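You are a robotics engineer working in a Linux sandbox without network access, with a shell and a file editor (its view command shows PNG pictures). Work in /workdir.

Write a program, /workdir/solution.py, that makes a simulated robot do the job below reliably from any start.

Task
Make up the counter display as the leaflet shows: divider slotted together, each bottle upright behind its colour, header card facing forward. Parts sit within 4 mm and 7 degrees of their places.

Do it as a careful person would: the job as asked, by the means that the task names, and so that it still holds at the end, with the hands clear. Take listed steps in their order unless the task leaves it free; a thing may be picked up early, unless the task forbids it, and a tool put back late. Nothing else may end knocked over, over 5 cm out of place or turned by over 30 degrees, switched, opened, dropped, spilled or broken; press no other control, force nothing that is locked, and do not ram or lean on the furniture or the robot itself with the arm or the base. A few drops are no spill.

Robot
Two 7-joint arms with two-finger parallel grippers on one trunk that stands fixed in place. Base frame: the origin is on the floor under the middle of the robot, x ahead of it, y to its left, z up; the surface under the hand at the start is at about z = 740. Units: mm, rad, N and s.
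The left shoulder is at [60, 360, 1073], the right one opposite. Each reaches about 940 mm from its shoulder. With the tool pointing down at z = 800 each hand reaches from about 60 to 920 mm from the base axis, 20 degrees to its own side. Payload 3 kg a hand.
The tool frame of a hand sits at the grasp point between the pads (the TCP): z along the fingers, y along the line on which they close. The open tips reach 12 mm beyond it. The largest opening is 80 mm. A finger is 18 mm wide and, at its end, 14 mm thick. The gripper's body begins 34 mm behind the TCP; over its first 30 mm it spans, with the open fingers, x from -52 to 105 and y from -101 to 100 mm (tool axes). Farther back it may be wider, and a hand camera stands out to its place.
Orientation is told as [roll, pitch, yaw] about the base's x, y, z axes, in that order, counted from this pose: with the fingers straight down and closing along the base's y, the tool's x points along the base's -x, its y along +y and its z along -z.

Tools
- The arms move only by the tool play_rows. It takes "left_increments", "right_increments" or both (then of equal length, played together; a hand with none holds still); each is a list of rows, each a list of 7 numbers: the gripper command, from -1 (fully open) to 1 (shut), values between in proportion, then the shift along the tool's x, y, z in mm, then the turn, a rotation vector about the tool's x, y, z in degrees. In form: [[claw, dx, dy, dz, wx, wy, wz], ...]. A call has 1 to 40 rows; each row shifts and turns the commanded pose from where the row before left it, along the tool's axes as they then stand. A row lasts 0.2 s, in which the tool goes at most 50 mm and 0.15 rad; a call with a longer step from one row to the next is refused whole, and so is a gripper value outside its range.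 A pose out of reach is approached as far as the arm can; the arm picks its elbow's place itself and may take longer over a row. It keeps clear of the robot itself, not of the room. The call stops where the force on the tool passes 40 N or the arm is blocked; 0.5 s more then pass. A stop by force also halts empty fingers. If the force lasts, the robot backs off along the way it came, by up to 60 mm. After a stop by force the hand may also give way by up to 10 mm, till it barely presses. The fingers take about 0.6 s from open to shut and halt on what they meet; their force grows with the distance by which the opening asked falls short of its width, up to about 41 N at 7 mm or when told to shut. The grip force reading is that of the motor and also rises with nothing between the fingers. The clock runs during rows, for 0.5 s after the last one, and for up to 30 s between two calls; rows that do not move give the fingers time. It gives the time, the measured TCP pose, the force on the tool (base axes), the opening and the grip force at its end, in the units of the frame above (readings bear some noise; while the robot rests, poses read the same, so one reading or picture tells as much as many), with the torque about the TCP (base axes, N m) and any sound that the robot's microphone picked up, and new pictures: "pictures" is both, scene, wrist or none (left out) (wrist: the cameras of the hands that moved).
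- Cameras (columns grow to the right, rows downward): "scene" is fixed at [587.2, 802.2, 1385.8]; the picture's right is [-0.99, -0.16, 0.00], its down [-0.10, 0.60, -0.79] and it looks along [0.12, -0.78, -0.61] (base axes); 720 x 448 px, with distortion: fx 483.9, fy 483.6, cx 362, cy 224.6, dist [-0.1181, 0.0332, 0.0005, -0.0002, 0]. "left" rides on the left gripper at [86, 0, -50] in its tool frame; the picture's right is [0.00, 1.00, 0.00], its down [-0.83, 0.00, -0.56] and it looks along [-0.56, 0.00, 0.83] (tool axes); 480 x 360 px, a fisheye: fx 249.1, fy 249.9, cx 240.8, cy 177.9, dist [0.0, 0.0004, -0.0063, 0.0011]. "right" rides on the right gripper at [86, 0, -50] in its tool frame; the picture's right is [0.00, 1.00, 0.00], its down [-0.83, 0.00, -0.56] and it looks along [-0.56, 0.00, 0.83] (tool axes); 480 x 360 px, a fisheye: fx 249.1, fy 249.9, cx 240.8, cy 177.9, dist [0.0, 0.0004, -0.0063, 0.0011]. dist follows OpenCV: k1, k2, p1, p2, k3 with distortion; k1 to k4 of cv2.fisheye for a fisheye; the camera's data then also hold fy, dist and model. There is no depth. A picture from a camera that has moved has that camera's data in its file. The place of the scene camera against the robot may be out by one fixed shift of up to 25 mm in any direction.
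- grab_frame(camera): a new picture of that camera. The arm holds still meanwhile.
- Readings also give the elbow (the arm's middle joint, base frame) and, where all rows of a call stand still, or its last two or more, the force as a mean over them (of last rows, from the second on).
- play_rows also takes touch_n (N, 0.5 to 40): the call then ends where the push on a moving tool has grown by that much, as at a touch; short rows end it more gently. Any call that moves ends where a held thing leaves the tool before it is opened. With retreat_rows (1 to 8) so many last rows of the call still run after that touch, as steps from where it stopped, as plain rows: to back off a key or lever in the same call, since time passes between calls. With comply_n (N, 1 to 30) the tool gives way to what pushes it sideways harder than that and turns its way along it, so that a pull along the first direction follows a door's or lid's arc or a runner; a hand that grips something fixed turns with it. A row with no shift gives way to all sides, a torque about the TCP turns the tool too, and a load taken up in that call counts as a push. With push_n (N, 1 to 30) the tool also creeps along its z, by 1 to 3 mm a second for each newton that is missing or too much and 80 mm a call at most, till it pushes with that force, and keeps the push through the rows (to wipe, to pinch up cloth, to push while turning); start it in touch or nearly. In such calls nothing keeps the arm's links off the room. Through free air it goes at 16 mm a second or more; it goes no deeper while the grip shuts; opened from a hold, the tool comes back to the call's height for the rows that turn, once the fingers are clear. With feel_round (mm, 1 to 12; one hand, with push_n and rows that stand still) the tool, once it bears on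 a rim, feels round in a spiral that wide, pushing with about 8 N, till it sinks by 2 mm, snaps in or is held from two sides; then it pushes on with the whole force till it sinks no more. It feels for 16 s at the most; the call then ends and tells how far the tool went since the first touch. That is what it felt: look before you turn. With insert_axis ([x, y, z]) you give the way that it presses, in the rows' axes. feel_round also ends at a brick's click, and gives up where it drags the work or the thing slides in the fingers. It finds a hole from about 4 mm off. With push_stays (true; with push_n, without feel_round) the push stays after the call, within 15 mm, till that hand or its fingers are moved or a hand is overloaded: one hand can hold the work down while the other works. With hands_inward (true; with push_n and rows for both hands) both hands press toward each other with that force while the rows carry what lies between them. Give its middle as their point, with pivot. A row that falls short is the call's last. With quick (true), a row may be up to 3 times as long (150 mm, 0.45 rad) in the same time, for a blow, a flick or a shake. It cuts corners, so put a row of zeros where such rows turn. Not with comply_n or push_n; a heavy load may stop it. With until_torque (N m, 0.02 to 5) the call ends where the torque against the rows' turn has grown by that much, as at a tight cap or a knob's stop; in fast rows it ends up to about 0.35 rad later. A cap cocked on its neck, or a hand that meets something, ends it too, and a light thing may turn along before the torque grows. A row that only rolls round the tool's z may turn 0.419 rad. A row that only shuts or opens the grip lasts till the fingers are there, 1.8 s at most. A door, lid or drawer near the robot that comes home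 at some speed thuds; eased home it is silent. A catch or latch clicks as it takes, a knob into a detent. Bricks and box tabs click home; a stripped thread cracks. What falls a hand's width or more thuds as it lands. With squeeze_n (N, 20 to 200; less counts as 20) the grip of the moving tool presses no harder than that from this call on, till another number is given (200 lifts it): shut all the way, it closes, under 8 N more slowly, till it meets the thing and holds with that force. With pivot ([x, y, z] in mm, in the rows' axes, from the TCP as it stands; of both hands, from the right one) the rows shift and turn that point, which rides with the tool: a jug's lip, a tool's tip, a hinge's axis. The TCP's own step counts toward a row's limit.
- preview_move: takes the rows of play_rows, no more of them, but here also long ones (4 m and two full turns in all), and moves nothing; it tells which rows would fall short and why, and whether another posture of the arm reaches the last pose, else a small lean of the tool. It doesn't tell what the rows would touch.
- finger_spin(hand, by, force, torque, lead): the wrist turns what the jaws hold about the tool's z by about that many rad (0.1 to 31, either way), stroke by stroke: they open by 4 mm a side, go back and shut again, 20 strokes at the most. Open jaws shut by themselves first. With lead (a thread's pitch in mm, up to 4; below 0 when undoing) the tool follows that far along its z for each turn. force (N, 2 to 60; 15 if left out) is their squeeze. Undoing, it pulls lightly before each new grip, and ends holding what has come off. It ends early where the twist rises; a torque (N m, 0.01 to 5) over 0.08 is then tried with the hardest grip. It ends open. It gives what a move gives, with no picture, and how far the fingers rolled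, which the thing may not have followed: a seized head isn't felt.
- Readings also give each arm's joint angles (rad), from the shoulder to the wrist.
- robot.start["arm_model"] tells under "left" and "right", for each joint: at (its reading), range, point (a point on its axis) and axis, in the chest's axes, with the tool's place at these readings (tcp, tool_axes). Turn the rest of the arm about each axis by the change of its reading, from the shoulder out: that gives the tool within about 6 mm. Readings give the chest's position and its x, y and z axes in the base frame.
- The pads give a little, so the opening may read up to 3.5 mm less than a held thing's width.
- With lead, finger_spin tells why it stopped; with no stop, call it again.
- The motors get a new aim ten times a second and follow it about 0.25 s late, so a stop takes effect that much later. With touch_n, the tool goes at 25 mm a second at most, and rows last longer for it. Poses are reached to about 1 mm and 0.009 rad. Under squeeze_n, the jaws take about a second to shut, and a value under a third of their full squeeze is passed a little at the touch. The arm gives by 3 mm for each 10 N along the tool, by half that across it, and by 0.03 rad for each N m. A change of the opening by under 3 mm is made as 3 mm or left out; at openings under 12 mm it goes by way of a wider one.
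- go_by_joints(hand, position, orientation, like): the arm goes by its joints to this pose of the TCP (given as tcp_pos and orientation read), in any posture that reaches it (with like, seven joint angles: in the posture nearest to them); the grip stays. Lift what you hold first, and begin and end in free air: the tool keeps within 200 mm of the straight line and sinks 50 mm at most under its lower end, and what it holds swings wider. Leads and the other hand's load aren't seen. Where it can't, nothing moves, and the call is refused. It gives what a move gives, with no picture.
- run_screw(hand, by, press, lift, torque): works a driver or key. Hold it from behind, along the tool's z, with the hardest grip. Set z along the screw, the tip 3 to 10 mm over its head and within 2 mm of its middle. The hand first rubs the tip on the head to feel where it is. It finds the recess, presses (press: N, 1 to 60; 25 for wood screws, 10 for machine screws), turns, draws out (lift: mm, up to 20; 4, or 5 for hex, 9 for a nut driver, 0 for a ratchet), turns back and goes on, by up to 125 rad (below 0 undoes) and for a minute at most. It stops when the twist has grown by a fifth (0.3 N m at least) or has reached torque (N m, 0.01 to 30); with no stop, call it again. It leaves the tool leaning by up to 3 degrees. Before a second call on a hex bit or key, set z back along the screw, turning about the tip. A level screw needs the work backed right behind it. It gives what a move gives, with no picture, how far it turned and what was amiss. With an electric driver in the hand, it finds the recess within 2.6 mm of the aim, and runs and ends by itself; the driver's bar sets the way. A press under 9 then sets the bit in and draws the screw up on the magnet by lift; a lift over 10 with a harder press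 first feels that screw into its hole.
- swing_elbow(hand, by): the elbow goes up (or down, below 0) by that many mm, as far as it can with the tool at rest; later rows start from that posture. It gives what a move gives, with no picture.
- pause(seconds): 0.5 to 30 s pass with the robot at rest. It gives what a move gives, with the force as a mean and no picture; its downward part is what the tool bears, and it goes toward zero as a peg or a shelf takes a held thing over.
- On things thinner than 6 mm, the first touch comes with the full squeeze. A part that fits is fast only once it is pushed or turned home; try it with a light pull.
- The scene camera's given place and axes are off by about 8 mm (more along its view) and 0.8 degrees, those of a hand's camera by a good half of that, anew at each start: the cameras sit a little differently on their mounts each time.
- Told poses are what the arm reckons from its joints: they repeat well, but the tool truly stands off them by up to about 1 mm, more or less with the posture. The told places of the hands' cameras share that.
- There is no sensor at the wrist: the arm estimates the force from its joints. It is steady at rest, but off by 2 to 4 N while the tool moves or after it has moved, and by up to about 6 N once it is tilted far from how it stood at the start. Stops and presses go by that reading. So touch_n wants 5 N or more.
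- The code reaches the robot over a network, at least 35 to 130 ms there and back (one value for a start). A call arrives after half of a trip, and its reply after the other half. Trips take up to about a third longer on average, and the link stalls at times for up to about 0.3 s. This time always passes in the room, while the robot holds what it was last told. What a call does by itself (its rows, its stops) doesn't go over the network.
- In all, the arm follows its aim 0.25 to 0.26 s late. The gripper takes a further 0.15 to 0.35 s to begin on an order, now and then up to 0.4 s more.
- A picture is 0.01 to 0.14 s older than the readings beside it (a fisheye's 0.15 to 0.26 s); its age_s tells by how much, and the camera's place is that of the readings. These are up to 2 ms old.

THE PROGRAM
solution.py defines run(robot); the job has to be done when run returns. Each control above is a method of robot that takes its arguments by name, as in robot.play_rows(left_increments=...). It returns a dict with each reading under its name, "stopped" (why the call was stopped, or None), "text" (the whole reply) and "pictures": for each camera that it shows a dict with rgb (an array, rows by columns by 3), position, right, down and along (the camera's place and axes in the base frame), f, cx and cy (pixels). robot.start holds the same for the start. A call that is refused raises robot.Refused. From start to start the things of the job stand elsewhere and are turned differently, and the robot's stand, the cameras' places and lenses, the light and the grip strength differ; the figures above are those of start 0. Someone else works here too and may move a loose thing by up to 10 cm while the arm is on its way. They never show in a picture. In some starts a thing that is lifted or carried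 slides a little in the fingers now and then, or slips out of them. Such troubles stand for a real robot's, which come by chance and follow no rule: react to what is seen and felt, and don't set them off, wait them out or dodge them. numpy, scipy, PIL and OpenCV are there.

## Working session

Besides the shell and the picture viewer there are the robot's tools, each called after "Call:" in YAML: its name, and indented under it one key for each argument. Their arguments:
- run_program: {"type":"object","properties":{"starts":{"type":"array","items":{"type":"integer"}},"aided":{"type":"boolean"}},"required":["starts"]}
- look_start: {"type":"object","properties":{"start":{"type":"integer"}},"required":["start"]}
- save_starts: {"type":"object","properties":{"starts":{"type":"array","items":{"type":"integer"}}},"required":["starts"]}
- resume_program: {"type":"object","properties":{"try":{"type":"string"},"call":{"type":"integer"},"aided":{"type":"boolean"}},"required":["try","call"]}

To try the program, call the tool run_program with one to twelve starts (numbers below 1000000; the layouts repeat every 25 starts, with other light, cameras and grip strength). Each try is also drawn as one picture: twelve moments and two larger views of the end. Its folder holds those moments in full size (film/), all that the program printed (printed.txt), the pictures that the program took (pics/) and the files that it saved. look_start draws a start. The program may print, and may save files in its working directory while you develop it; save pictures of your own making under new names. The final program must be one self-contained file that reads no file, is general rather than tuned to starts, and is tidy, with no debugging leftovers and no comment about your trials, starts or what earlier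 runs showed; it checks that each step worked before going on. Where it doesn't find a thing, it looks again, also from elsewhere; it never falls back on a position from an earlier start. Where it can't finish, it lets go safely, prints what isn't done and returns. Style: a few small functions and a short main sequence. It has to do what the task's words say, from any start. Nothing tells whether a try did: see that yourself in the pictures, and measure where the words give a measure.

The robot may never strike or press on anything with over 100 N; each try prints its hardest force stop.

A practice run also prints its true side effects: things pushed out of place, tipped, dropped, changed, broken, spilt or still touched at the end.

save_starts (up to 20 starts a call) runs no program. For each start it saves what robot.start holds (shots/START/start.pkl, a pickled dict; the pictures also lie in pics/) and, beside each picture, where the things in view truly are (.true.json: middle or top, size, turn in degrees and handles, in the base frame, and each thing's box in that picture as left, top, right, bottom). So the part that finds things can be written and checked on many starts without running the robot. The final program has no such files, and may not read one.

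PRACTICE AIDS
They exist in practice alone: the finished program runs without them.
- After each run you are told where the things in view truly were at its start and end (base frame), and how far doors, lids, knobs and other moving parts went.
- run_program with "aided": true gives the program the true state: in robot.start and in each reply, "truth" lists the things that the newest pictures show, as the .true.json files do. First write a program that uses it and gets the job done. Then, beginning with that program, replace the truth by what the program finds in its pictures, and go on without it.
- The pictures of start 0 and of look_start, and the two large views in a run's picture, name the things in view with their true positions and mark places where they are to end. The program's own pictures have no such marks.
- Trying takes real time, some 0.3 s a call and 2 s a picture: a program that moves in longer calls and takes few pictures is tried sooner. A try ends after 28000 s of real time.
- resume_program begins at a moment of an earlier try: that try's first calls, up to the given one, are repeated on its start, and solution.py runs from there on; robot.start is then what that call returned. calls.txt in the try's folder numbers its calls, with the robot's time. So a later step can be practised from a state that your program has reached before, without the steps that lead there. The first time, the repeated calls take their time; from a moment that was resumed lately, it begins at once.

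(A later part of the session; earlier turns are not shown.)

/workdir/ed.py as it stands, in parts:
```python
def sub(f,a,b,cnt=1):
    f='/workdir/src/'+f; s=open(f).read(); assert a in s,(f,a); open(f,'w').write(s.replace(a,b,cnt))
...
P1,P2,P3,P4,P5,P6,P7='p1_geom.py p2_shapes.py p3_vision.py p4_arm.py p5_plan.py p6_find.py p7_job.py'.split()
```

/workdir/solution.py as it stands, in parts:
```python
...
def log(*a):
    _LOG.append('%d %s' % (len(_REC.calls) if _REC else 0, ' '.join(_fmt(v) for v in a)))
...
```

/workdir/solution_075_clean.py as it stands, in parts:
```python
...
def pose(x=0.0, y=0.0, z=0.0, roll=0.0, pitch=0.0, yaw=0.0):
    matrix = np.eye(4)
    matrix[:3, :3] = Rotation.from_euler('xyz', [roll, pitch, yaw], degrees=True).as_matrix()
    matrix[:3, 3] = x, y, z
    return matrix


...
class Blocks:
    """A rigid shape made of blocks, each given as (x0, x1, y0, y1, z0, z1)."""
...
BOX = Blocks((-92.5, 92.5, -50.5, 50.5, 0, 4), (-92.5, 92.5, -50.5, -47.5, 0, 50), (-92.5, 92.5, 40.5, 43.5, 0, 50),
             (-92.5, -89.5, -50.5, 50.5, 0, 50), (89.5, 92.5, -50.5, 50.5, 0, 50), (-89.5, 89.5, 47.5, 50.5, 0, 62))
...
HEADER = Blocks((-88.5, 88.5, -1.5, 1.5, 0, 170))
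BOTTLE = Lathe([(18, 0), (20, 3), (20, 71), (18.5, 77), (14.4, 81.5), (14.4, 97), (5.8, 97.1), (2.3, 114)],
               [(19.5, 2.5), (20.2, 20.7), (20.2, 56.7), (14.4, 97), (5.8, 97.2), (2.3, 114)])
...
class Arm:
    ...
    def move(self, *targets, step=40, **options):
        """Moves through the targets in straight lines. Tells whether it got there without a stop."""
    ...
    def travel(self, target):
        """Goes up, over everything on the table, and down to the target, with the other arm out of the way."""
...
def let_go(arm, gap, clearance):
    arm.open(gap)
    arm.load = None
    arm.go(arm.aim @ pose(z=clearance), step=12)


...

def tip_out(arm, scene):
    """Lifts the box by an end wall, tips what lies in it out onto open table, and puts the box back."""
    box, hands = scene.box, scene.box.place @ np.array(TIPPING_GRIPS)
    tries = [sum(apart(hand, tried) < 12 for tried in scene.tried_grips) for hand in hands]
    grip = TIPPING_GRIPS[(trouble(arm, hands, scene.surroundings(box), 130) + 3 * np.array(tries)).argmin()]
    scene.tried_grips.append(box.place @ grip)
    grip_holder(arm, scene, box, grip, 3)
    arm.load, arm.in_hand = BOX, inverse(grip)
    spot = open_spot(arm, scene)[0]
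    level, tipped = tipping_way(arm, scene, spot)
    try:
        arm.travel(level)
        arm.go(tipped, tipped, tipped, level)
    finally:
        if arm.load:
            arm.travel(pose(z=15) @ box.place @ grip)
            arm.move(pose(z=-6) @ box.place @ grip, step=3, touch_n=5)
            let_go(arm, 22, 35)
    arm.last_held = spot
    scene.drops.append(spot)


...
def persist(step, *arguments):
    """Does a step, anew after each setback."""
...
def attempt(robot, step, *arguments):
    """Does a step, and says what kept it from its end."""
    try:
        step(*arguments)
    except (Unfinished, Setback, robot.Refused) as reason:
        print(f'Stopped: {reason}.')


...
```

```bash
cd /workdir && python final.py write && cmp solution.py solution_075_clean.py && sed -n 1,275p solution.py
```

```text
unused ['run']
lines 2329 False
"""Makes up the counter display: divider, bottles behind their colours, header card.

Lengths are in mm and angles in degrees. Poses are 4 x 4 matrices. A hand's frame sits at its TCP
with z up along the wrist, y along the closing line and the camera on its -x side. A thing's frame
sits at the middle of its underside, with x along its length and its front toward -y.
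"""
import contextlib
import functools
import itertools

import cv2
import numpy as np
from scipy.ndimage import maximum_filter1d, minimum_filter1d, uniform_filter1d
from scipy.optimize import least_squares
from scipy.spatial import KDTree
from scipy.spatial.transform import Rotation

TABLE = 740.0
X, Y, Z, ROLL, PITCH, YAW = range(6)
ON_TABLE = (X, Y, YAW)


# ---------------------------------------------------------------- geometry

def pose(x=0.0, y=0.0, z=0.0, roll=0.0, pitch=0.0, yaw=0.0):
    matrix = np.eye(4)
    matrix[:3, :3] = Rotation.from_euler('xyz', [roll, pitch, yaw], degrees=True).as_matrix()
    matrix[:3, 3] = x, y, z
    return matrix


def numbers(matrix):
    """The arguments of pose() that give this matrix."""
    return np.r_[matrix[:3, 3], Rotation.from_matrix(matrix[:3, :3]).as_euler('xyz', degrees=True)]


def inverse(matrix):
    return np.linalg.inv(matrix)


def apply(matrix, points):
    return np.asarray(points, float) @ matrix[:3, :3].T + matrix[:3, 3]


def wrap(angle):
    return (angle + 180) % 360 - 180


def heading(matrix):
    """How far a pose, or each of several, is turned about the vertical, apart from its lean."""
    return np.degrees(np.arctan2(matrix[..., 1, 0] - matrix[..., 0, 1], matrix[..., 0, 0] + matrix[..., 1, 1]))


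def is_upright(matrix):
    return matrix[2, 2] > 0.998


def apart(first, second):
    return np.linalg.norm((first - second)[:3, 3])


def at_height(matrix, height):
    return pose(z=height - matrix[2, 3]) @ matrix


def grid(*axes):
    return np.stack(np.meshgrid(*axes, indexing='ij'), -1).reshape(-1, len(axes)).astype(float)


def ring(radius, height, count=12):
    angles = np.arange(count) * 2 * np.pi / count
    return np.c_[radius * np.cos(angles), radius * np.sin(angles), np.full(count, height)]


class Blocks:
    """A rigid shape made of blocks, each given as (x0, x1, y0, y1, z0, z1)."""

    def __init__(self, *blocks):
        limits = np.array(blocks, float).reshape(-1, 3, 2)
        self.low, self.high = limits.min(2), limits.max(2)
        self.points, self.tangents = self._edges()
        self.half_length, _, self.height = self.high.max(0)

    def _edges(self, spacing=2.5):
        points, tangents = [], []
        for low, high, axis in ((*block, axis) for block in zip(self.low, self.high) for axis in range(3)):
            count = max(int((high[axis] - low[axis]) / spacing), 3)
            along = low[axis] + (np.arange(count) + 0.5) * (high[axis] - low[axis]) / count
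            across = [k for k in range(3) if k != axis]
            nudges = np.insert(grid([-0.1, 0.1], [-0.1, 0.1]), axis, 0, 1)
            for corner in grid(*zip(low[across], high[across])):
                line = np.insert(np.tile(corner, (count, 1)), axis, along, 1)
                is_crease = sum(self.depth(line + nudge) > 0 for nudge in nudges) % 2 == 1
                points.append(line[is_crease])
                tangents.append(np.tile(np.eye(3)[axis], (is_crease.sum(), 1)))
        return np.concatenate(points), np.concatenate(tangents)

    def filling(self, spacing=7):
        """Points all through the shape."""
        return np.concatenate([grid(*(np.linspace(a, b, int((b - a) / spacing) + 2) for a, b in zip(low, high)))
                               for low, high in zip(self.low, self.high)])

    def depth(self, points):
        """How far each point lies inside the shape (below 0: outside)."""
        return np.minimum(points[..., None, :] - self.low, self.high - points[..., None, :]).min(-1).max(-1)

    def hides(self, eye, points, margin=-0.1):
        rays = (points - eye)[:, None, :] + 1e-9
        first, second = (self.low - margin - eye) / rays, (self.high + margin - eye) / rays
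        enter, leave = np.minimum(first, second).max(2), np.maximum(first, second).min(2)
        return ((enter < leave) & (enter < 1) & (leave > 0)).any(1)

    def outline(self, eye):
        seen = ~self.hides(eye, self.points)
        return self.points[seen], self.tangents[seen]


class Lathe:
    """A round shape given by its profile of (radius, height) and the circles that show on it."""

    def __init__(self, profile, circles):
        self.profile = np.array(profile, float)
        self.circles = circles
        self.points = np.concatenate([ring(radius, height, 8) for radius, height in self.profile])

    def hides(self, eye, points, margin=-0.3):
        heights = np.arange(0.5, self.profile[-1, 1], 1.5)
        radii = np.interp(heights, self.profile[:, 1], self.profile[:, 0]) + margin
        rays = points - eye
        share = (heights - eye[2]) / (rays[:, 2:] + 1e-9)
        off_axis = np.hypot(eye[0] + share * rays[:, :1], eye[1] + share * rays[:, 1:2])
        return ((off_axis < radii) & (share > 0) & (share < 1)).any(1)

    def outline(self, eye):
        points, tangents = [], []
        bearing, distance = np.arctan2(eye[1], eye[0]), np.hypot(eye[0], eye[1])
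        for (r0, z0), (r1, z1) in zip(self.profile, self.profile[1:]):
            share = np.arange(1, z1 - z0 - 0.5, 1.5)[:, None] / max(z1 - z0, 1)
            cosine = (r0 + (r1 - r0) / max(z1 - z0, 1) * (eye[2] - z0)) / distance
            for side in (-1, 1) if abs(cosine) < 1 else ():
                angle = bearing + side * np.arccos(cosine)
                foot, top = (np.array([r * np.cos(angle), r * np.sin(angle), z]) for r, z in ((r0, z0), (r1, z1)))
                points.append(foot + share * (top - foot))
                tangents.append(np.tile((top - foot) / np.linalg.norm(top - foot), (len(share), 1)))
        for index, (radius, height) in enumerate(self.profile[:-1]):
            circle = ring(radius, height, int(4 * radius))
            outward, above = circle[:, :2] @ eye[:2] / radius - radius, eye[2] - height
            (r0, z0), (r1, z1) = self.profile[index - 1] if index else (0, 0), self.profile[index + 1]
            sees_lower = (height - z0) * outward > (radius - r0) * above
            sees_upper = (z1 - height) * outward > (r1 - radius) * above
            points.append(circle[(sees_lower != sees_upper) & (height > 70)])
            tangents.append(np.cross([0, 0, 1 / radius], points[-1]))
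        for radius, height in self.circles:
            points.append(ring(radius, height, int(4 * radius)))
            tangents.append(np.cross([0, 0, 1 / radius], points[-1]))
        points, tangents = np.concatenate(points), np.concatenate(tangents)
        seen = ~self.hides(eye, points)
        return points[seen], tangents[seen]


# ---------------------------------------------------------------- the things and the hand

BOX = Blocks((-92.5, 92.5, -50.5, 50.5, 0, 4), (-92.5, 92.5, -50.5, -47.5, 0, 50), (-92.5, 92.5, 40.5, 43.5, 0, 50),
             (-92.5, -89.5, -50.5, 50.5, 0, 50), (89.5, 92.5, -50.5, 50.5, 0, 50), (-89.5, 89.5, 47.5, 50.5, 0, 62))
FLOOR, MIDLINE, PITCH_OF_CELLS, POCKET = 4.0, -3.5, 45.3, 45.5
COLUMNS = PITCH_OF_CELLS * np.array([-1.5, -0.5, 0.5, 1.5])
ROWS = MIDLINE + 22.75, MIDLINE - 22.75

SLOTS = -110, -55, 0, 55, 110
STAND = Blocks((-30, 30, -130, 130, 0, 8),
               *((-30, 30, y + side * 1.8, y + side * 9.5, 8, 24) for y in SLOTS for side in (-1, 1)))
SHORT = Blocks((-43, 43, -1.5, 1.5, 29, 58), (-43, -2, -1.5, 1.5, 0, 58), (2, 43, -1.5, 1.5, 0, 58))
LONG = Blocks((-88.5, 88.5, -1.5, 1.5, 0, 29),
              *((x0, x1, -1.5, 1.5, 0, 58) for x0, x1 in ((-88.5, -47.3), (-43.3, -2), (2, 43.3), (47.3, 88.5))))
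HEADER = Blocks((-88.5, 88.5, -1.5, 1.5, 0, 170))
BOTTLE = Lathe([(18, 0), (20, 3), (20, 71), (18.5, 77), (14.4, 81.5), (14.4, 97), (5.8, 97.1), (2.3, 114)],
               [(19.5, 2.5), (20.2, 20.7), (20.2, 56.7), (14.4, 97), (5.8, 97.2), (2.3, 114)])
COLOURS = 'pink', 'white', 'orange', 'blue'
BOTTLE_COLOURS = *COLOURS, 'purple'

# Where each part stands in the stand, where it belongs in the box, and where the hand holds it.
# Cards are held deep between the fingers, so that they aren't lost if they slide.
CARDS = {'short strip 1': SHORT, 'short strip 2': SHORT, 'short strip 3': SHORT, 'long strip': LONG, 'header': HEADER}
PLACES = {'long strip': pose(0, MIDLINE, FLOOR), 'header': pose(0, POCKET, FLOOR),
          'short strip 1': pose(0, MIDLINE, FLOOR, yaw=90),
          'short strip 2': pose(-PITCH_OF_CELLS, MIDLINE, FLOOR, yaw=90),
          'short strip 3': pose(PITCH_OF_CELLS, MIDLINE, FLOOR, yaw=90)}
GRIPS = {SHORT: pose(21, 0, 32), LONG: pose(56, 0, 32), HEADER: pose(-40, 0, 143), BOTTLE: pose(0, 0, 93.5)}
NOZZLE_GRIP = pose(0, 0, 110)

# A bottle on its side and a strip laid flat, in a frame on the table under their middle.
LYING, FLAT = pose(-57, 0, 20, pitch=90), pose(0, 29, 1.5, roll=90)

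# The header stands too close behind the long strip for the hand. Slid aside, it rests with one corner on the table.
HEADER_ASIDE = pose(-30, SLOTS[4], 8, pitch=-3.3) @ pose(-50)

# Where the box is gripped to be slid or tipped, by a wall, and where the stand is, by the ribs of a slot.
WALL_GRIPS = [pose(x, y, z, yaw=yaw + turn) for turn in (0, 180) for x, y, z, yaw in (
    *((x, -49, 47, 0) for x in COLUMNS[[1, 2, 0, 3]]), *((x, y, 47, 90) for x in (-91, 91) for y in ROWS),
    *((x, 49, 63, 0) for x in COLUMNS))]
TIPPING_GRIPS = [pose(x, y, 44, yaw=yaw) for y, yaw in zip(ROWS, (-90, 90)) for x in (-91, 91)]
RIB_GRIPS = [pose(0, y, 32.5, yaw=turn) for turn in (0, 180) for y in sorted(SLOTS, key=abs)]

# The room that a hand needs on its way down, and the room that the box and the stand need while they are slid.
HAND_ROOM = Blocks((-32, 32, -112, 112, 31, 400), (-44, 44, -112, 112, 42, 400), (0, 63, -34, 34, 42, 400),
                   (-116, 0, -31, 31, 30, 400), (-19, 19, -48, 48, -14, 400))
BOX_ROOM = Blocks((-104, 104, -62, 62, -200, 400))
STAND_ROOM = Blocks((-52, 52, -140, 140, -200, 400), (-180, 0, 98, 122, -200, 400))

# The room that a load needs on its way, also if it slides between the fingers and a card swings down.
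LOAD_ROOMS = {SHORT: Blocks((-75, 75, -18, 18, -62, 70)), LONG: Blocks((-115, 125, -18, 18, -136, 70)),
              HEADER: Blocks((-175, 130, -18, 18, -69, 180)), BOTTLE: Blocks((-44, 44, -34, 34, -20, 120))}


def hand_in_view(gap):
    """What a hand's own camera sees of it at this opening: the palm and the fingers."""
    half = gap / 2
    fingers = [(-width, width, side * half, side * (half + thick), low, high) for side in (-1, 1)
               for width, thick, low, high in ((10, 16, -12, 8), (11, 22, 8, 16), (12, 30, 16, 34))]
    return Blocks((-20, 20, -101, 101, 34, 105), *fingers)


@functools.cache
def close_room(gap, inner):
    """The least room that a hand needs at this opening, but for a space of the inner width between its fingers."""
    fingers = [(-width, width, side * inner / 2, side * (gap / 2 + thick), low, 34) for side in (-1, 1)
               for width, thick, low in ((11, 16, -13), (13, 23, 8), (14, 31, 16))]
    return Blocks((-30, 30, -104, 104, 32, 250), (-42, 42, -104, 104, 44, 250), (-112, 58, -31, 31, 32, 250), *fingers)


def border(half_length, half_width, height):
    return np.r_[grid(np.arange(-half_length, half_length + 1, 8), [-half_width, half_width], [height]),
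                 grid([-half_length, half_length], np.arange(-half_width, half_width + 1, 8), [height])]


# Colour patterns: (colour, weight, points at one height). A point is 'clear' if any view shows the table through it.
BOX_PATTERN = [*(('yellow', 0.5, grid(np.arange(-84, 85, 8), np.arange(-42, 43, 7), [z])) for z in (5, 45)),
               *(('yellow', -0.5, border(104, 62, z)) for z in (5, 45))]
STAND_PATTERN = [('brown', 0.25, grid(np.arange(-24, 25, 8), np.arange(-124, 101, 8), [5])),
                 ('clear', 0.25, border(46, 146, 0)), ('brown', -0.15, border(42, 142, 5)),
                 ('brown', 0.1, grid(np.arange(-36, 37, 8), SLOTS[:3], [55])),
                 ('brown', -0.25, grid(np.arange(-36, 37, 8), SLOTS[:3], [130])),
                 ('brown', 0.08, grid(np.arange(-80, 81, 8), SLOTS[3:4], [55])),
                 ('yellow', 0.25, grid(np.arange(-80, 81, 8), SLOTS[4:], [75])),
                 ('white', 0.08, grid(np.arange(-80, 81, 8), SLOTS[4:], [160]))]


def standing_pattern(colour):
    return [(colour, 0.5, ring(13, 66)), (colour, 0.4, ring(9, 88)), ('white', 0.1, ring(2, 104)),
            ('table', -0.5, ring(10, 6)), ('clear', -0.3, ring(7, 76)), (colour, -0.3, ring(30, 66, 24)),
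            ('clear', 0.2, ring(32, 0, 24)), ('clear', 0.4, ring(30, 66, 24))]


def lying_pattern(colour):
    def stripe(start, end):
        return grid(np.arange(start, end, 5), [-7, 0, 7], [26])

    def sides(margin):
        heights = np.r_[3, 9, 15, np.arange(33, 115 if margin > 0 else 97, 4)]
        radii = np.interp(heights, *BOTTLE.profile.T[::-1]) + margin
        return np.c_[np.tile(heights - 57, 2), np.r_[radii, -radii], np.full(2 * len(heights), 20)]

    around = np.r_[sides(7), grid([-67], np.arange(-16, 17, 4), [20])]
    return [(colour, 0.25, stripe(-52, -41)), ('white', 0.2, stripe(-22, -6)), (colour, 0.5, stripe(6, 37)),
            ('table', -0.6, sides(-4)), ('clear', -0.2, sides(-9)), (colour, -0.3, around), ('clear', 0.55, around)]


def flat_pattern(strip):
    face = grid(np.arange(6 - strip.half_length, strip.half_length - 5, 6), np.arange(-24, 25, 6), [3])
    around = border(strip.half_length + 10, 39, 0)
    return [('brown', 0.5, face), ('clear', 0.3, around), ('brown', -0.3, around)]


# ---------------------------------------------------------------- seeing
```

```bash
cd /workdir && grep -v '#D$' src/p4_arm.py; grep -nE "open\(|pickle|truth|print\(|#.*(trial|start [0-9]|run [0-9]|earlier)" solution.py | grep -vE "(arm|helper|self|other)\.open\(|def open"
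```

```text
# ---------------------------------------------------------------- moving

UPPER_ARM, FOREARM = 327, 393


class Unfinished(Exception):
    """A step that could not be done."""


class Setback(Exception):
    """Something that calls for another attempt at a step."""


class Arm:
    """One arm with its gripper, its camera and what it holds."""

    def __init__(self, robot, side):
        self.robot, self.side, self.other = robot, side, None
        self.outward = 1 if side == 'left' else -1
        self.shoulder = np.array([60, 360 * self.outward, 1073])
        self.aside = pose(400, 500 * self.outward, 1060)
        self.mount, self.gains = np.eye(4), white_balance(robot.start['pictures'][side]['rgb'])
        self.claw = -1.0
        self.load = self.in_hand = None
        self.glances = itertools.cycle((0, 30, -30))
        self.read(robot.start)
        self.aim = self.last_held = self.pose

    def read(self, reply):
        self.pose = pose(*reply[self.side + '_tcp_pos'], *np.degrees(reply[self.side + '_orientation']))
        self.gap = reply[self.side + '_finger_gap']
        was_stopped = bool(reply.get('stopped')) and 'left the tool' not in reply['stopped']
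        self.is_blocked = was_stopped or np.linalg.norm(reply[self.side + '_ft_force']) > 15

    def bearing(self, hands):
        return np.degrees(np.arctan2(hands[..., 1, 3] - self.shoulder[1], hands[..., 0, 3] - self.shoulder[0]))

    def twist(self, hands):
        """How far the wrist is turned from the middle of its range at these hand poses."""
        return wrap(heading(hands) - self.bearing(hands) + 45 * self.outward)

    def wrist(self, hands):
        """Where the forearm ends at these hand poses: behind the hand and off its axis, toward the shoulder."""
        axis = hands[..., :3, 2]
        to_shoulder = self.shoulder - hands[..., :3, 3]
        radial = to_shoulder - (to_shoulder * axis).sum(-1, keepdims=True) * axis
        return hands[..., :3, 3] + 207 * axis + 88 * radial / np.linalg.norm(radial, axis=-1, keepdims=True)

    def bend(self, hands):
        """How far the hand points inward of the forearm at these poses, with the elbow on top."""
        x, y, z = np.moveaxis(self.wrist(hands) - self.shoulder, -1, 0)
        level, direct = np.hypot(x, y), np.sqrt(x * x + y * y + z * z)
        at_wrist = np.arccos(np.minimum((direct ** 2 + FOREARM ** 2 - UPPER_ARM ** 2) / (2 * direct * FOREARM), 1))
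        lean = np.arctan2(-(hands[..., 0, 2] * x + hands[..., 1, 2] * y) / level, hands[..., 2, 2])
        return 78 + np.degrees(np.arctan2(z, level) - at_wrist - lean)

    def strain(self, hands, margin=0):
        """How far these hand poses lie beyond the arm's comfortable reach, twist and bend (0 where they don't)."""
        stretch = np.linalg.norm(self.wrist(hands) - self.shoulder, axis=-1)
        excesses = stretch + margin - 700, np.abs(self.twist(hands)) - 155, -28 - self.bend(hands)
        return np.maximum(excesses, 0).sum(0)

    def within_reach(self, hand):
        """The nearest pose to this one that the arm takes comfortably."""
        hand = hand.copy()
        for _ in range(150):
            twist = self.twist(hand)
            hand[:3, :3] = pose(yaw=np.clip(twist, -154, 154) - twist)[:3, :3] @ hand[:3, :3]
            if np.linalg.norm(self.wrist(hand) - self.shoulder) <= 700:
                break
            hand[:2, 3] += (self.shoulder[:2] - hand[:2, 3]) * 0.004
        return hand

    def way(self, start, end, step):
        """Poses from start to end, with the wrist turning the way round that its range allows."""
        def parts(hand):
            lean = Rotation.from_matrix((hand @ pose(yaw=-heading(hand)))[:3, :3]).as_rotvec(degrees=True)
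            return np.r_[hand[:3, 3], lean[:2], self.twist(hand) + self.bearing(hand) - 45 * self.outward]

        def whole(x, y, z, about_x, about_y, yaw):
            lean = Rotation.from_rotvec([about_x, about_y, 0], degrees=True).as_matrix()
            hand = pose(x, y, z, yaw=yaw)
            hand[:3, :3] = lean @ hand[:3, :3]
            return hand

        first, last = parts(start), parts(end)
        count = max(np.linalg.norm((last - first)[:3]) / step, np.abs(last - first)[3:].sum() / min(8, step / 2), 1)
        return [whole(*each) for each in np.linspace(first, last, int(np.ceil(count)) + 1)[1:]]

    def is_at(self, hand):
        return np.abs(numbers(inverse(hand) @ self.pose) * (1, 1, 1, 3, 3, 3)).max() < 3.5

    def move(self, *targets, step=40, **options):
        """Moves through the targets in straight lines. Tells whether it got there without a stop."""
        path = [self.aim]
        for target in targets:
            path += self.way(path[-1], target, step)
        for first in range(0, len(path) - 1, 40):
            piece, rows = path[first:first + 41], []
            for before, after in zip(piece, piece[1:]):
                change = inverse(before) @ after
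                turn = Rotation.from_matrix(change[:3, :3]).as_rotvec(degrees=True)
                rows.append([self.claw, *(np.r_[change[:3, 3], turn] * (-1, 1, -1, -1, 1, -1)).tolist()])
            reply = self.robot.play_rows(**{self.side + '_increments': rows}, **options)
            self.read(reply)
            error = numbers(inverse(piece[-1]) @ self.pose)
            astray = bool(reply['stopped']) or not self.is_at(piece[-1])
            self.aim = self.pose if astray else piece[-1] @ pose(*0.25 * error)
            if self.load:
                self.last_held = self.other.last_held = self.pose
            if self.load and self.claw == 1 and self.gap < 0.8:
                self.load = None
                raise Setback(f'something slipped out of the {self.side} hand')
            if astray:
                return False
        return True

    def go(self, *targets, step=40):
        """A move through free air, which has to arrive."""
        if not self.move(*targets, step=step):
            nearest = np.argmin([apart(target, self.pose) for target in targets])
            if self.is_blocked or not self.move(*targets[nearest:], step=step):
                raise Setback(f'the {self.side} arm is held up')

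    def open(self, gap, **options):
        if self.claw != 1 - gap / 40:
            self.claw = 1 - gap / 40
            self.move(self.aim, **options)

    def rise(self, height, step=40):
        if self.aim[2, 3] < height - 2:
            self.go(self.within_reach(at_height(self.aim, height)), step=step)

    def get_ready(self, gap):
        """Opens the empty hand so far, once it is above everything on the table."""
        self.rise(990)
        self.open(gap)

    def is_near(self, target):
        """Whether the target lies just about straight above or below the hand."""
        offset = np.abs(target - self.aim)
        return offset[:2, 3].max() < 8 and offset[:3, :3].max() < 0.1

    def swing(self, hand):
        """Goes by the joints to a pose high over the table, so that the elbow comes back to its place on top."""
        posture = -self.outward * self.bearing(hand), 20, 0, 105, 0, 70, self.outward * self.twist(hand) - 45
        with contextlib.suppress(self.robot.Refused):
            self.read(self.robot.go_by_joints(hand=self.side, position=hand[:3, 3].tolist(),
                                              orientation=np.radians(numbers(hand)[3:]).tolist(),
                                              like=np.radians(posture).tolist()))
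            self.aim = self.pose
        if not self.is_at(hand):
            self.go(hand)

    def travel(self, target):
        """Goes up, over everything on the table, and down to the target, with the other arm out of the way."""
        if target is not self.aside:
            self.other.park()
        height, step = 1035 if self.load is HEADER else 990, 30 if self.load else 40
        above = self.within_reach(at_height(target, max(height, target[2, 3])))
        if not self.is_near(target):
            self.rise(height, step)
            if self.load:
                self.go(above, step=step)
            else:
                self.swing(above)
        if not self.is_at(target):
            self.go(target, step=step)

    def park(self):
        if apart(self.pose, self.aside) > 10:
            self.travel(self.aside)

    def look(self):
        self.robot.pause(seconds=0.5)
        picture = self.robot.grab_frame(camera=self.side)['pictures'][self.side]
        return View(picture, self.mount, self.gains, [(hand_in_view(self.gap), self.pose)])

    def carried(self):
        return [(self.load, self.pose @ self.in_hand)] if self.load else []

    def holding(self, place):
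        """The hand pose at which the load has this pose."""
        return place @ inverse(self.in_hand)


2309:        print(f'Stopped: {reason}.')
2316:    print(f'Not in the display: {", ".join(left_out)}.' if left_out else 'The display is made up.')
```

```bash
cd /workdir && cat > fix3.py <<'EOF'
from ed import *
sub(P7, '''def tip_out(arm, scene):
''', '''def put_box_back(arm, hand):
    if arm.load:
        arm.travel(pose(z=15) @ hand)
        arm.move(pose(z=-6) @ hand, step=3, touch_n=5)
        let_go(arm, 22, 35)


def tip_out(arm, scene):
''')
sub(P7, '''        if arm.load:
            arm.travel(pose(z=15) @ box.place @ grip)
            arm.move(pose(z=-6) @ box.place @ grip, step=3, touch_n=5)
            let_go(arm, 22, 35)
    arm.last_held = spot
''', '''        persist(put_box_back, arm, box.place @ grip)
    arm.last_held = spot
''')
sub(P2, '''              HEADER: Blocks((-175, 130, -18, 18, -69, 180)), BOTTLE: Blocks((-44, 44, -34, 34, -20, 120))}
''', '''              HEADER: Blocks((-175, 130, -18, 18, -69, 180)), BOTTLE: Blocks((-44, 44, -34, 34, -20, 120)),
              BOX: Blocks((-104, 104, -62, 62, -60, 70))}
''')
sub(P7, "except (Unfinished, Setback, robot.Refused) as reason:", "except (Unfinished, Setback, ValueError, robot.Refused) as reason:")
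EOF
cat ed.py; python fix3.py && python final.py && diff -r src src_074; ./inj 073_start285 350 ""
```

```text
def sub(f,a,b,cnt=1):
    f='/workdir/src/'+f; s=open(f).read(); assert a in s,(f,a); open(f,'w').write(s.replace(a,b,cnt))
def cut(f,a,b,new):
    f='/workdir/src/'+f; s=open(f).read(); i=s.index(a); j=s.index(b,i) if b else len(s); open(f,'w').write(s[:i]+new+s[j:])
P1,P2,P3,P4,P5,P6,P7='p1_geom.py p2_shapes.py p3_vision.py p4_arm.py p5_plan.py p6_find.py p7_job.py'.split()
unused ['run']
lines 2334 False
diff -r src/p2_shapes.py src_074/p2_shapes.py
52,53c52
<               HEADER: Blocks((-175, 130, -18, 18, -69, 180)), BOTTLE: Blocks((-44, 44, -34, 34, -20, 120)),
<               BOX: Blocks((-104, 104, -62, 62, -60, 70))}
---
>               HEADER: Blocks((-175, 130, -18, 18, -69, 180)), BOTTLE: Blocks((-44, 44, -34, 34, -20, 120))}
diff -r src/p7_job.py src_074/p7_job.py
80,86d79
< def put_box_back(arm, hand):
<     if arm.load:
<         arm.travel(pose(z=15) @ hand)
<         arm.move(pose(z=-6) @ hand, step=3, touch_n=5)
<         let_go(arm, 22, 35)
< 
< 
101c94,97
<         persist(put_box_back, arm, box.place @ grip)
---
>         if arm.load:
>             arm.travel(pose(z=15) @ box.place @ grip)
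>             arm.move(pose(z=-6) @ box.place @ grip, step=3, touch_n=5)
>             let_go(arm, 22, 35)
776c772
<     except (Unfinished, Setback, ValueError, robot.Refused) as reason:
---
>     except (Unfinished, Setback, robot.Refused) as reason:
073_start285 350
```

Call:
resume_program:
  try: "073_start285"
  call: 350

```text
start 285: the program ran to its end; ended at 1856 s after 773 calls; force stops 0; side effects: none; picture: runs/078_start285/film.png
truly, at the start (base frame, mm): counter box middle [651.0, 32.0, 771.0], turned -119.0 degrees; long divider strip middle [771.0, 247.0, 777.0], turned -112.0 degrees; short divider strip middle [618.0, 309.0, 777.0], turned -112.0 degrees; short divider strip middle [669.0, 288.0, 777.0], turned -112.0 degrees; short divider strip middle [720.0, 268.0, 777.0], turned -112.0 degrees; header card middle [821.0, 228.0, 833.0], turned -112.0 degrees; blue display bottle middle [678.0, -131.0, 797.0], turned -83.0 degrees; white display bottle middle [582.0, -272.0, 797.0], turned -104.0 degrees; pink display bottle middle [550.0, -392.0, 797.0], turned -108.0 degrees; orange display bottle middle [601.0, -204.0, 797.0], turned -75.0 degrees; blue display bottle middle [655.0, -401.0, 797.0], turned -72.0 degrees; white display bottle middle [877.0, -82.0, 797.0], turned -87.0 degrees; orange display bottle middle [837.0, -189.0, 797.0], turned -130.0 degrees; pink display bottle middle [743.0, -256.0, 797.0], turned -99.0 degrees; purple display bottle middle [675.0, -282.0, 797.0], turned -67.0 degrees; strip stand middle [720.0, 268.0, 752.0], turned -112.0 degrees
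truly, at the end (base frame, mm): counter box middle [645.0, 22.0, 771.0], turned -119.0 degrees; long divider strip middle [642.0, 24.0, 773.0], turned -118.0 degrees; short divider strip middle [641.0, 24.0, 773.0], turned -28.0 degrees; short divider strip middle [663.0, 64.0, 773.0], turned -29.0 degrees; short divider strip middle [620.0, -15.0, 773.0], turned -28.0 degrees; header card middle [683.0, 1.0, 829.0], turned -119.0 degrees; blue display bottle middle [629.0, -46.0, 801.0], turned -178.0 degrees; white display bottle middle [632.0, 54.0, 801.0], turned 173.0 degrees; pink display bottle middle [655.0, 95.0, 801.0], turned -88.0 degrees; orange display bottle middle [652.0, -8.0, 801.0], turned -164.0 degrees; blue display bottle middle [589.0, -25.0, 801.0], turned -142.0 degrees; white display bottle middle [672.0, 34.0, 801.0], turned -179.0 degrees; orange display bottle middle [612.0, 15.0, 801.0], turned 143.0 degrees; pink display bottle middle [694.0, 73.0, 801.0], turned 180.0 degrees; purple display bottle middle [675.0, -282.0, 797.0], turned -67.0 degrees
The display is made up.
```

```bash
cd /workdir && python final.py write && cp solution.py solution_079_clean.py && rm -rf src_079 && cp -r src src_079 && grep -c "log(" solution.py; tail -25 solution.py; md5sum solution.py
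```

```text
unused ['run']
lines 2334 False
0
    """Does a step, and says what kept it from its end."""
    try:
        step(*arguments)
    except (Unfinished, Setback, ValueError, robot.Refused) as reason:
        print(f'Stopped: {reason}.')


def report(scene):
    cards = [f'the {name}' for name in CARDS if name not in scene.box.parts]
    bottles = len(ROWS) * len(COLUMNS) - sum(part not in CARDS for part in scene.box.parts)
    left_out = cards + [f'{bottles} of the bottles'] * (bottles > 0)
    print(f'Not in the display: {", ".join(left_out)}.' if left_out else 'The display is made up.')


def run(robot):
    left, right, scene = Arm(robot, 'left'), Arm(robot, 'right'), Scene()
    left.other, right.other = right, left
    attempt(robot, make_up_display, left, right, scene)
    for arm in sorted((left, right), key=lambda arm: arm.load is None):
        attempt(robot, clear_away, arm, scene)
    attempt(robot, persist, stand_back, left, scene)
    attempt(robot, persist, bottles_back, right, scene)
    for arm in (left, right):
        attempt(robot, arm.park)
    report(scene)
50090f1615ccd6592f2606da32d45a59  solution.py
```

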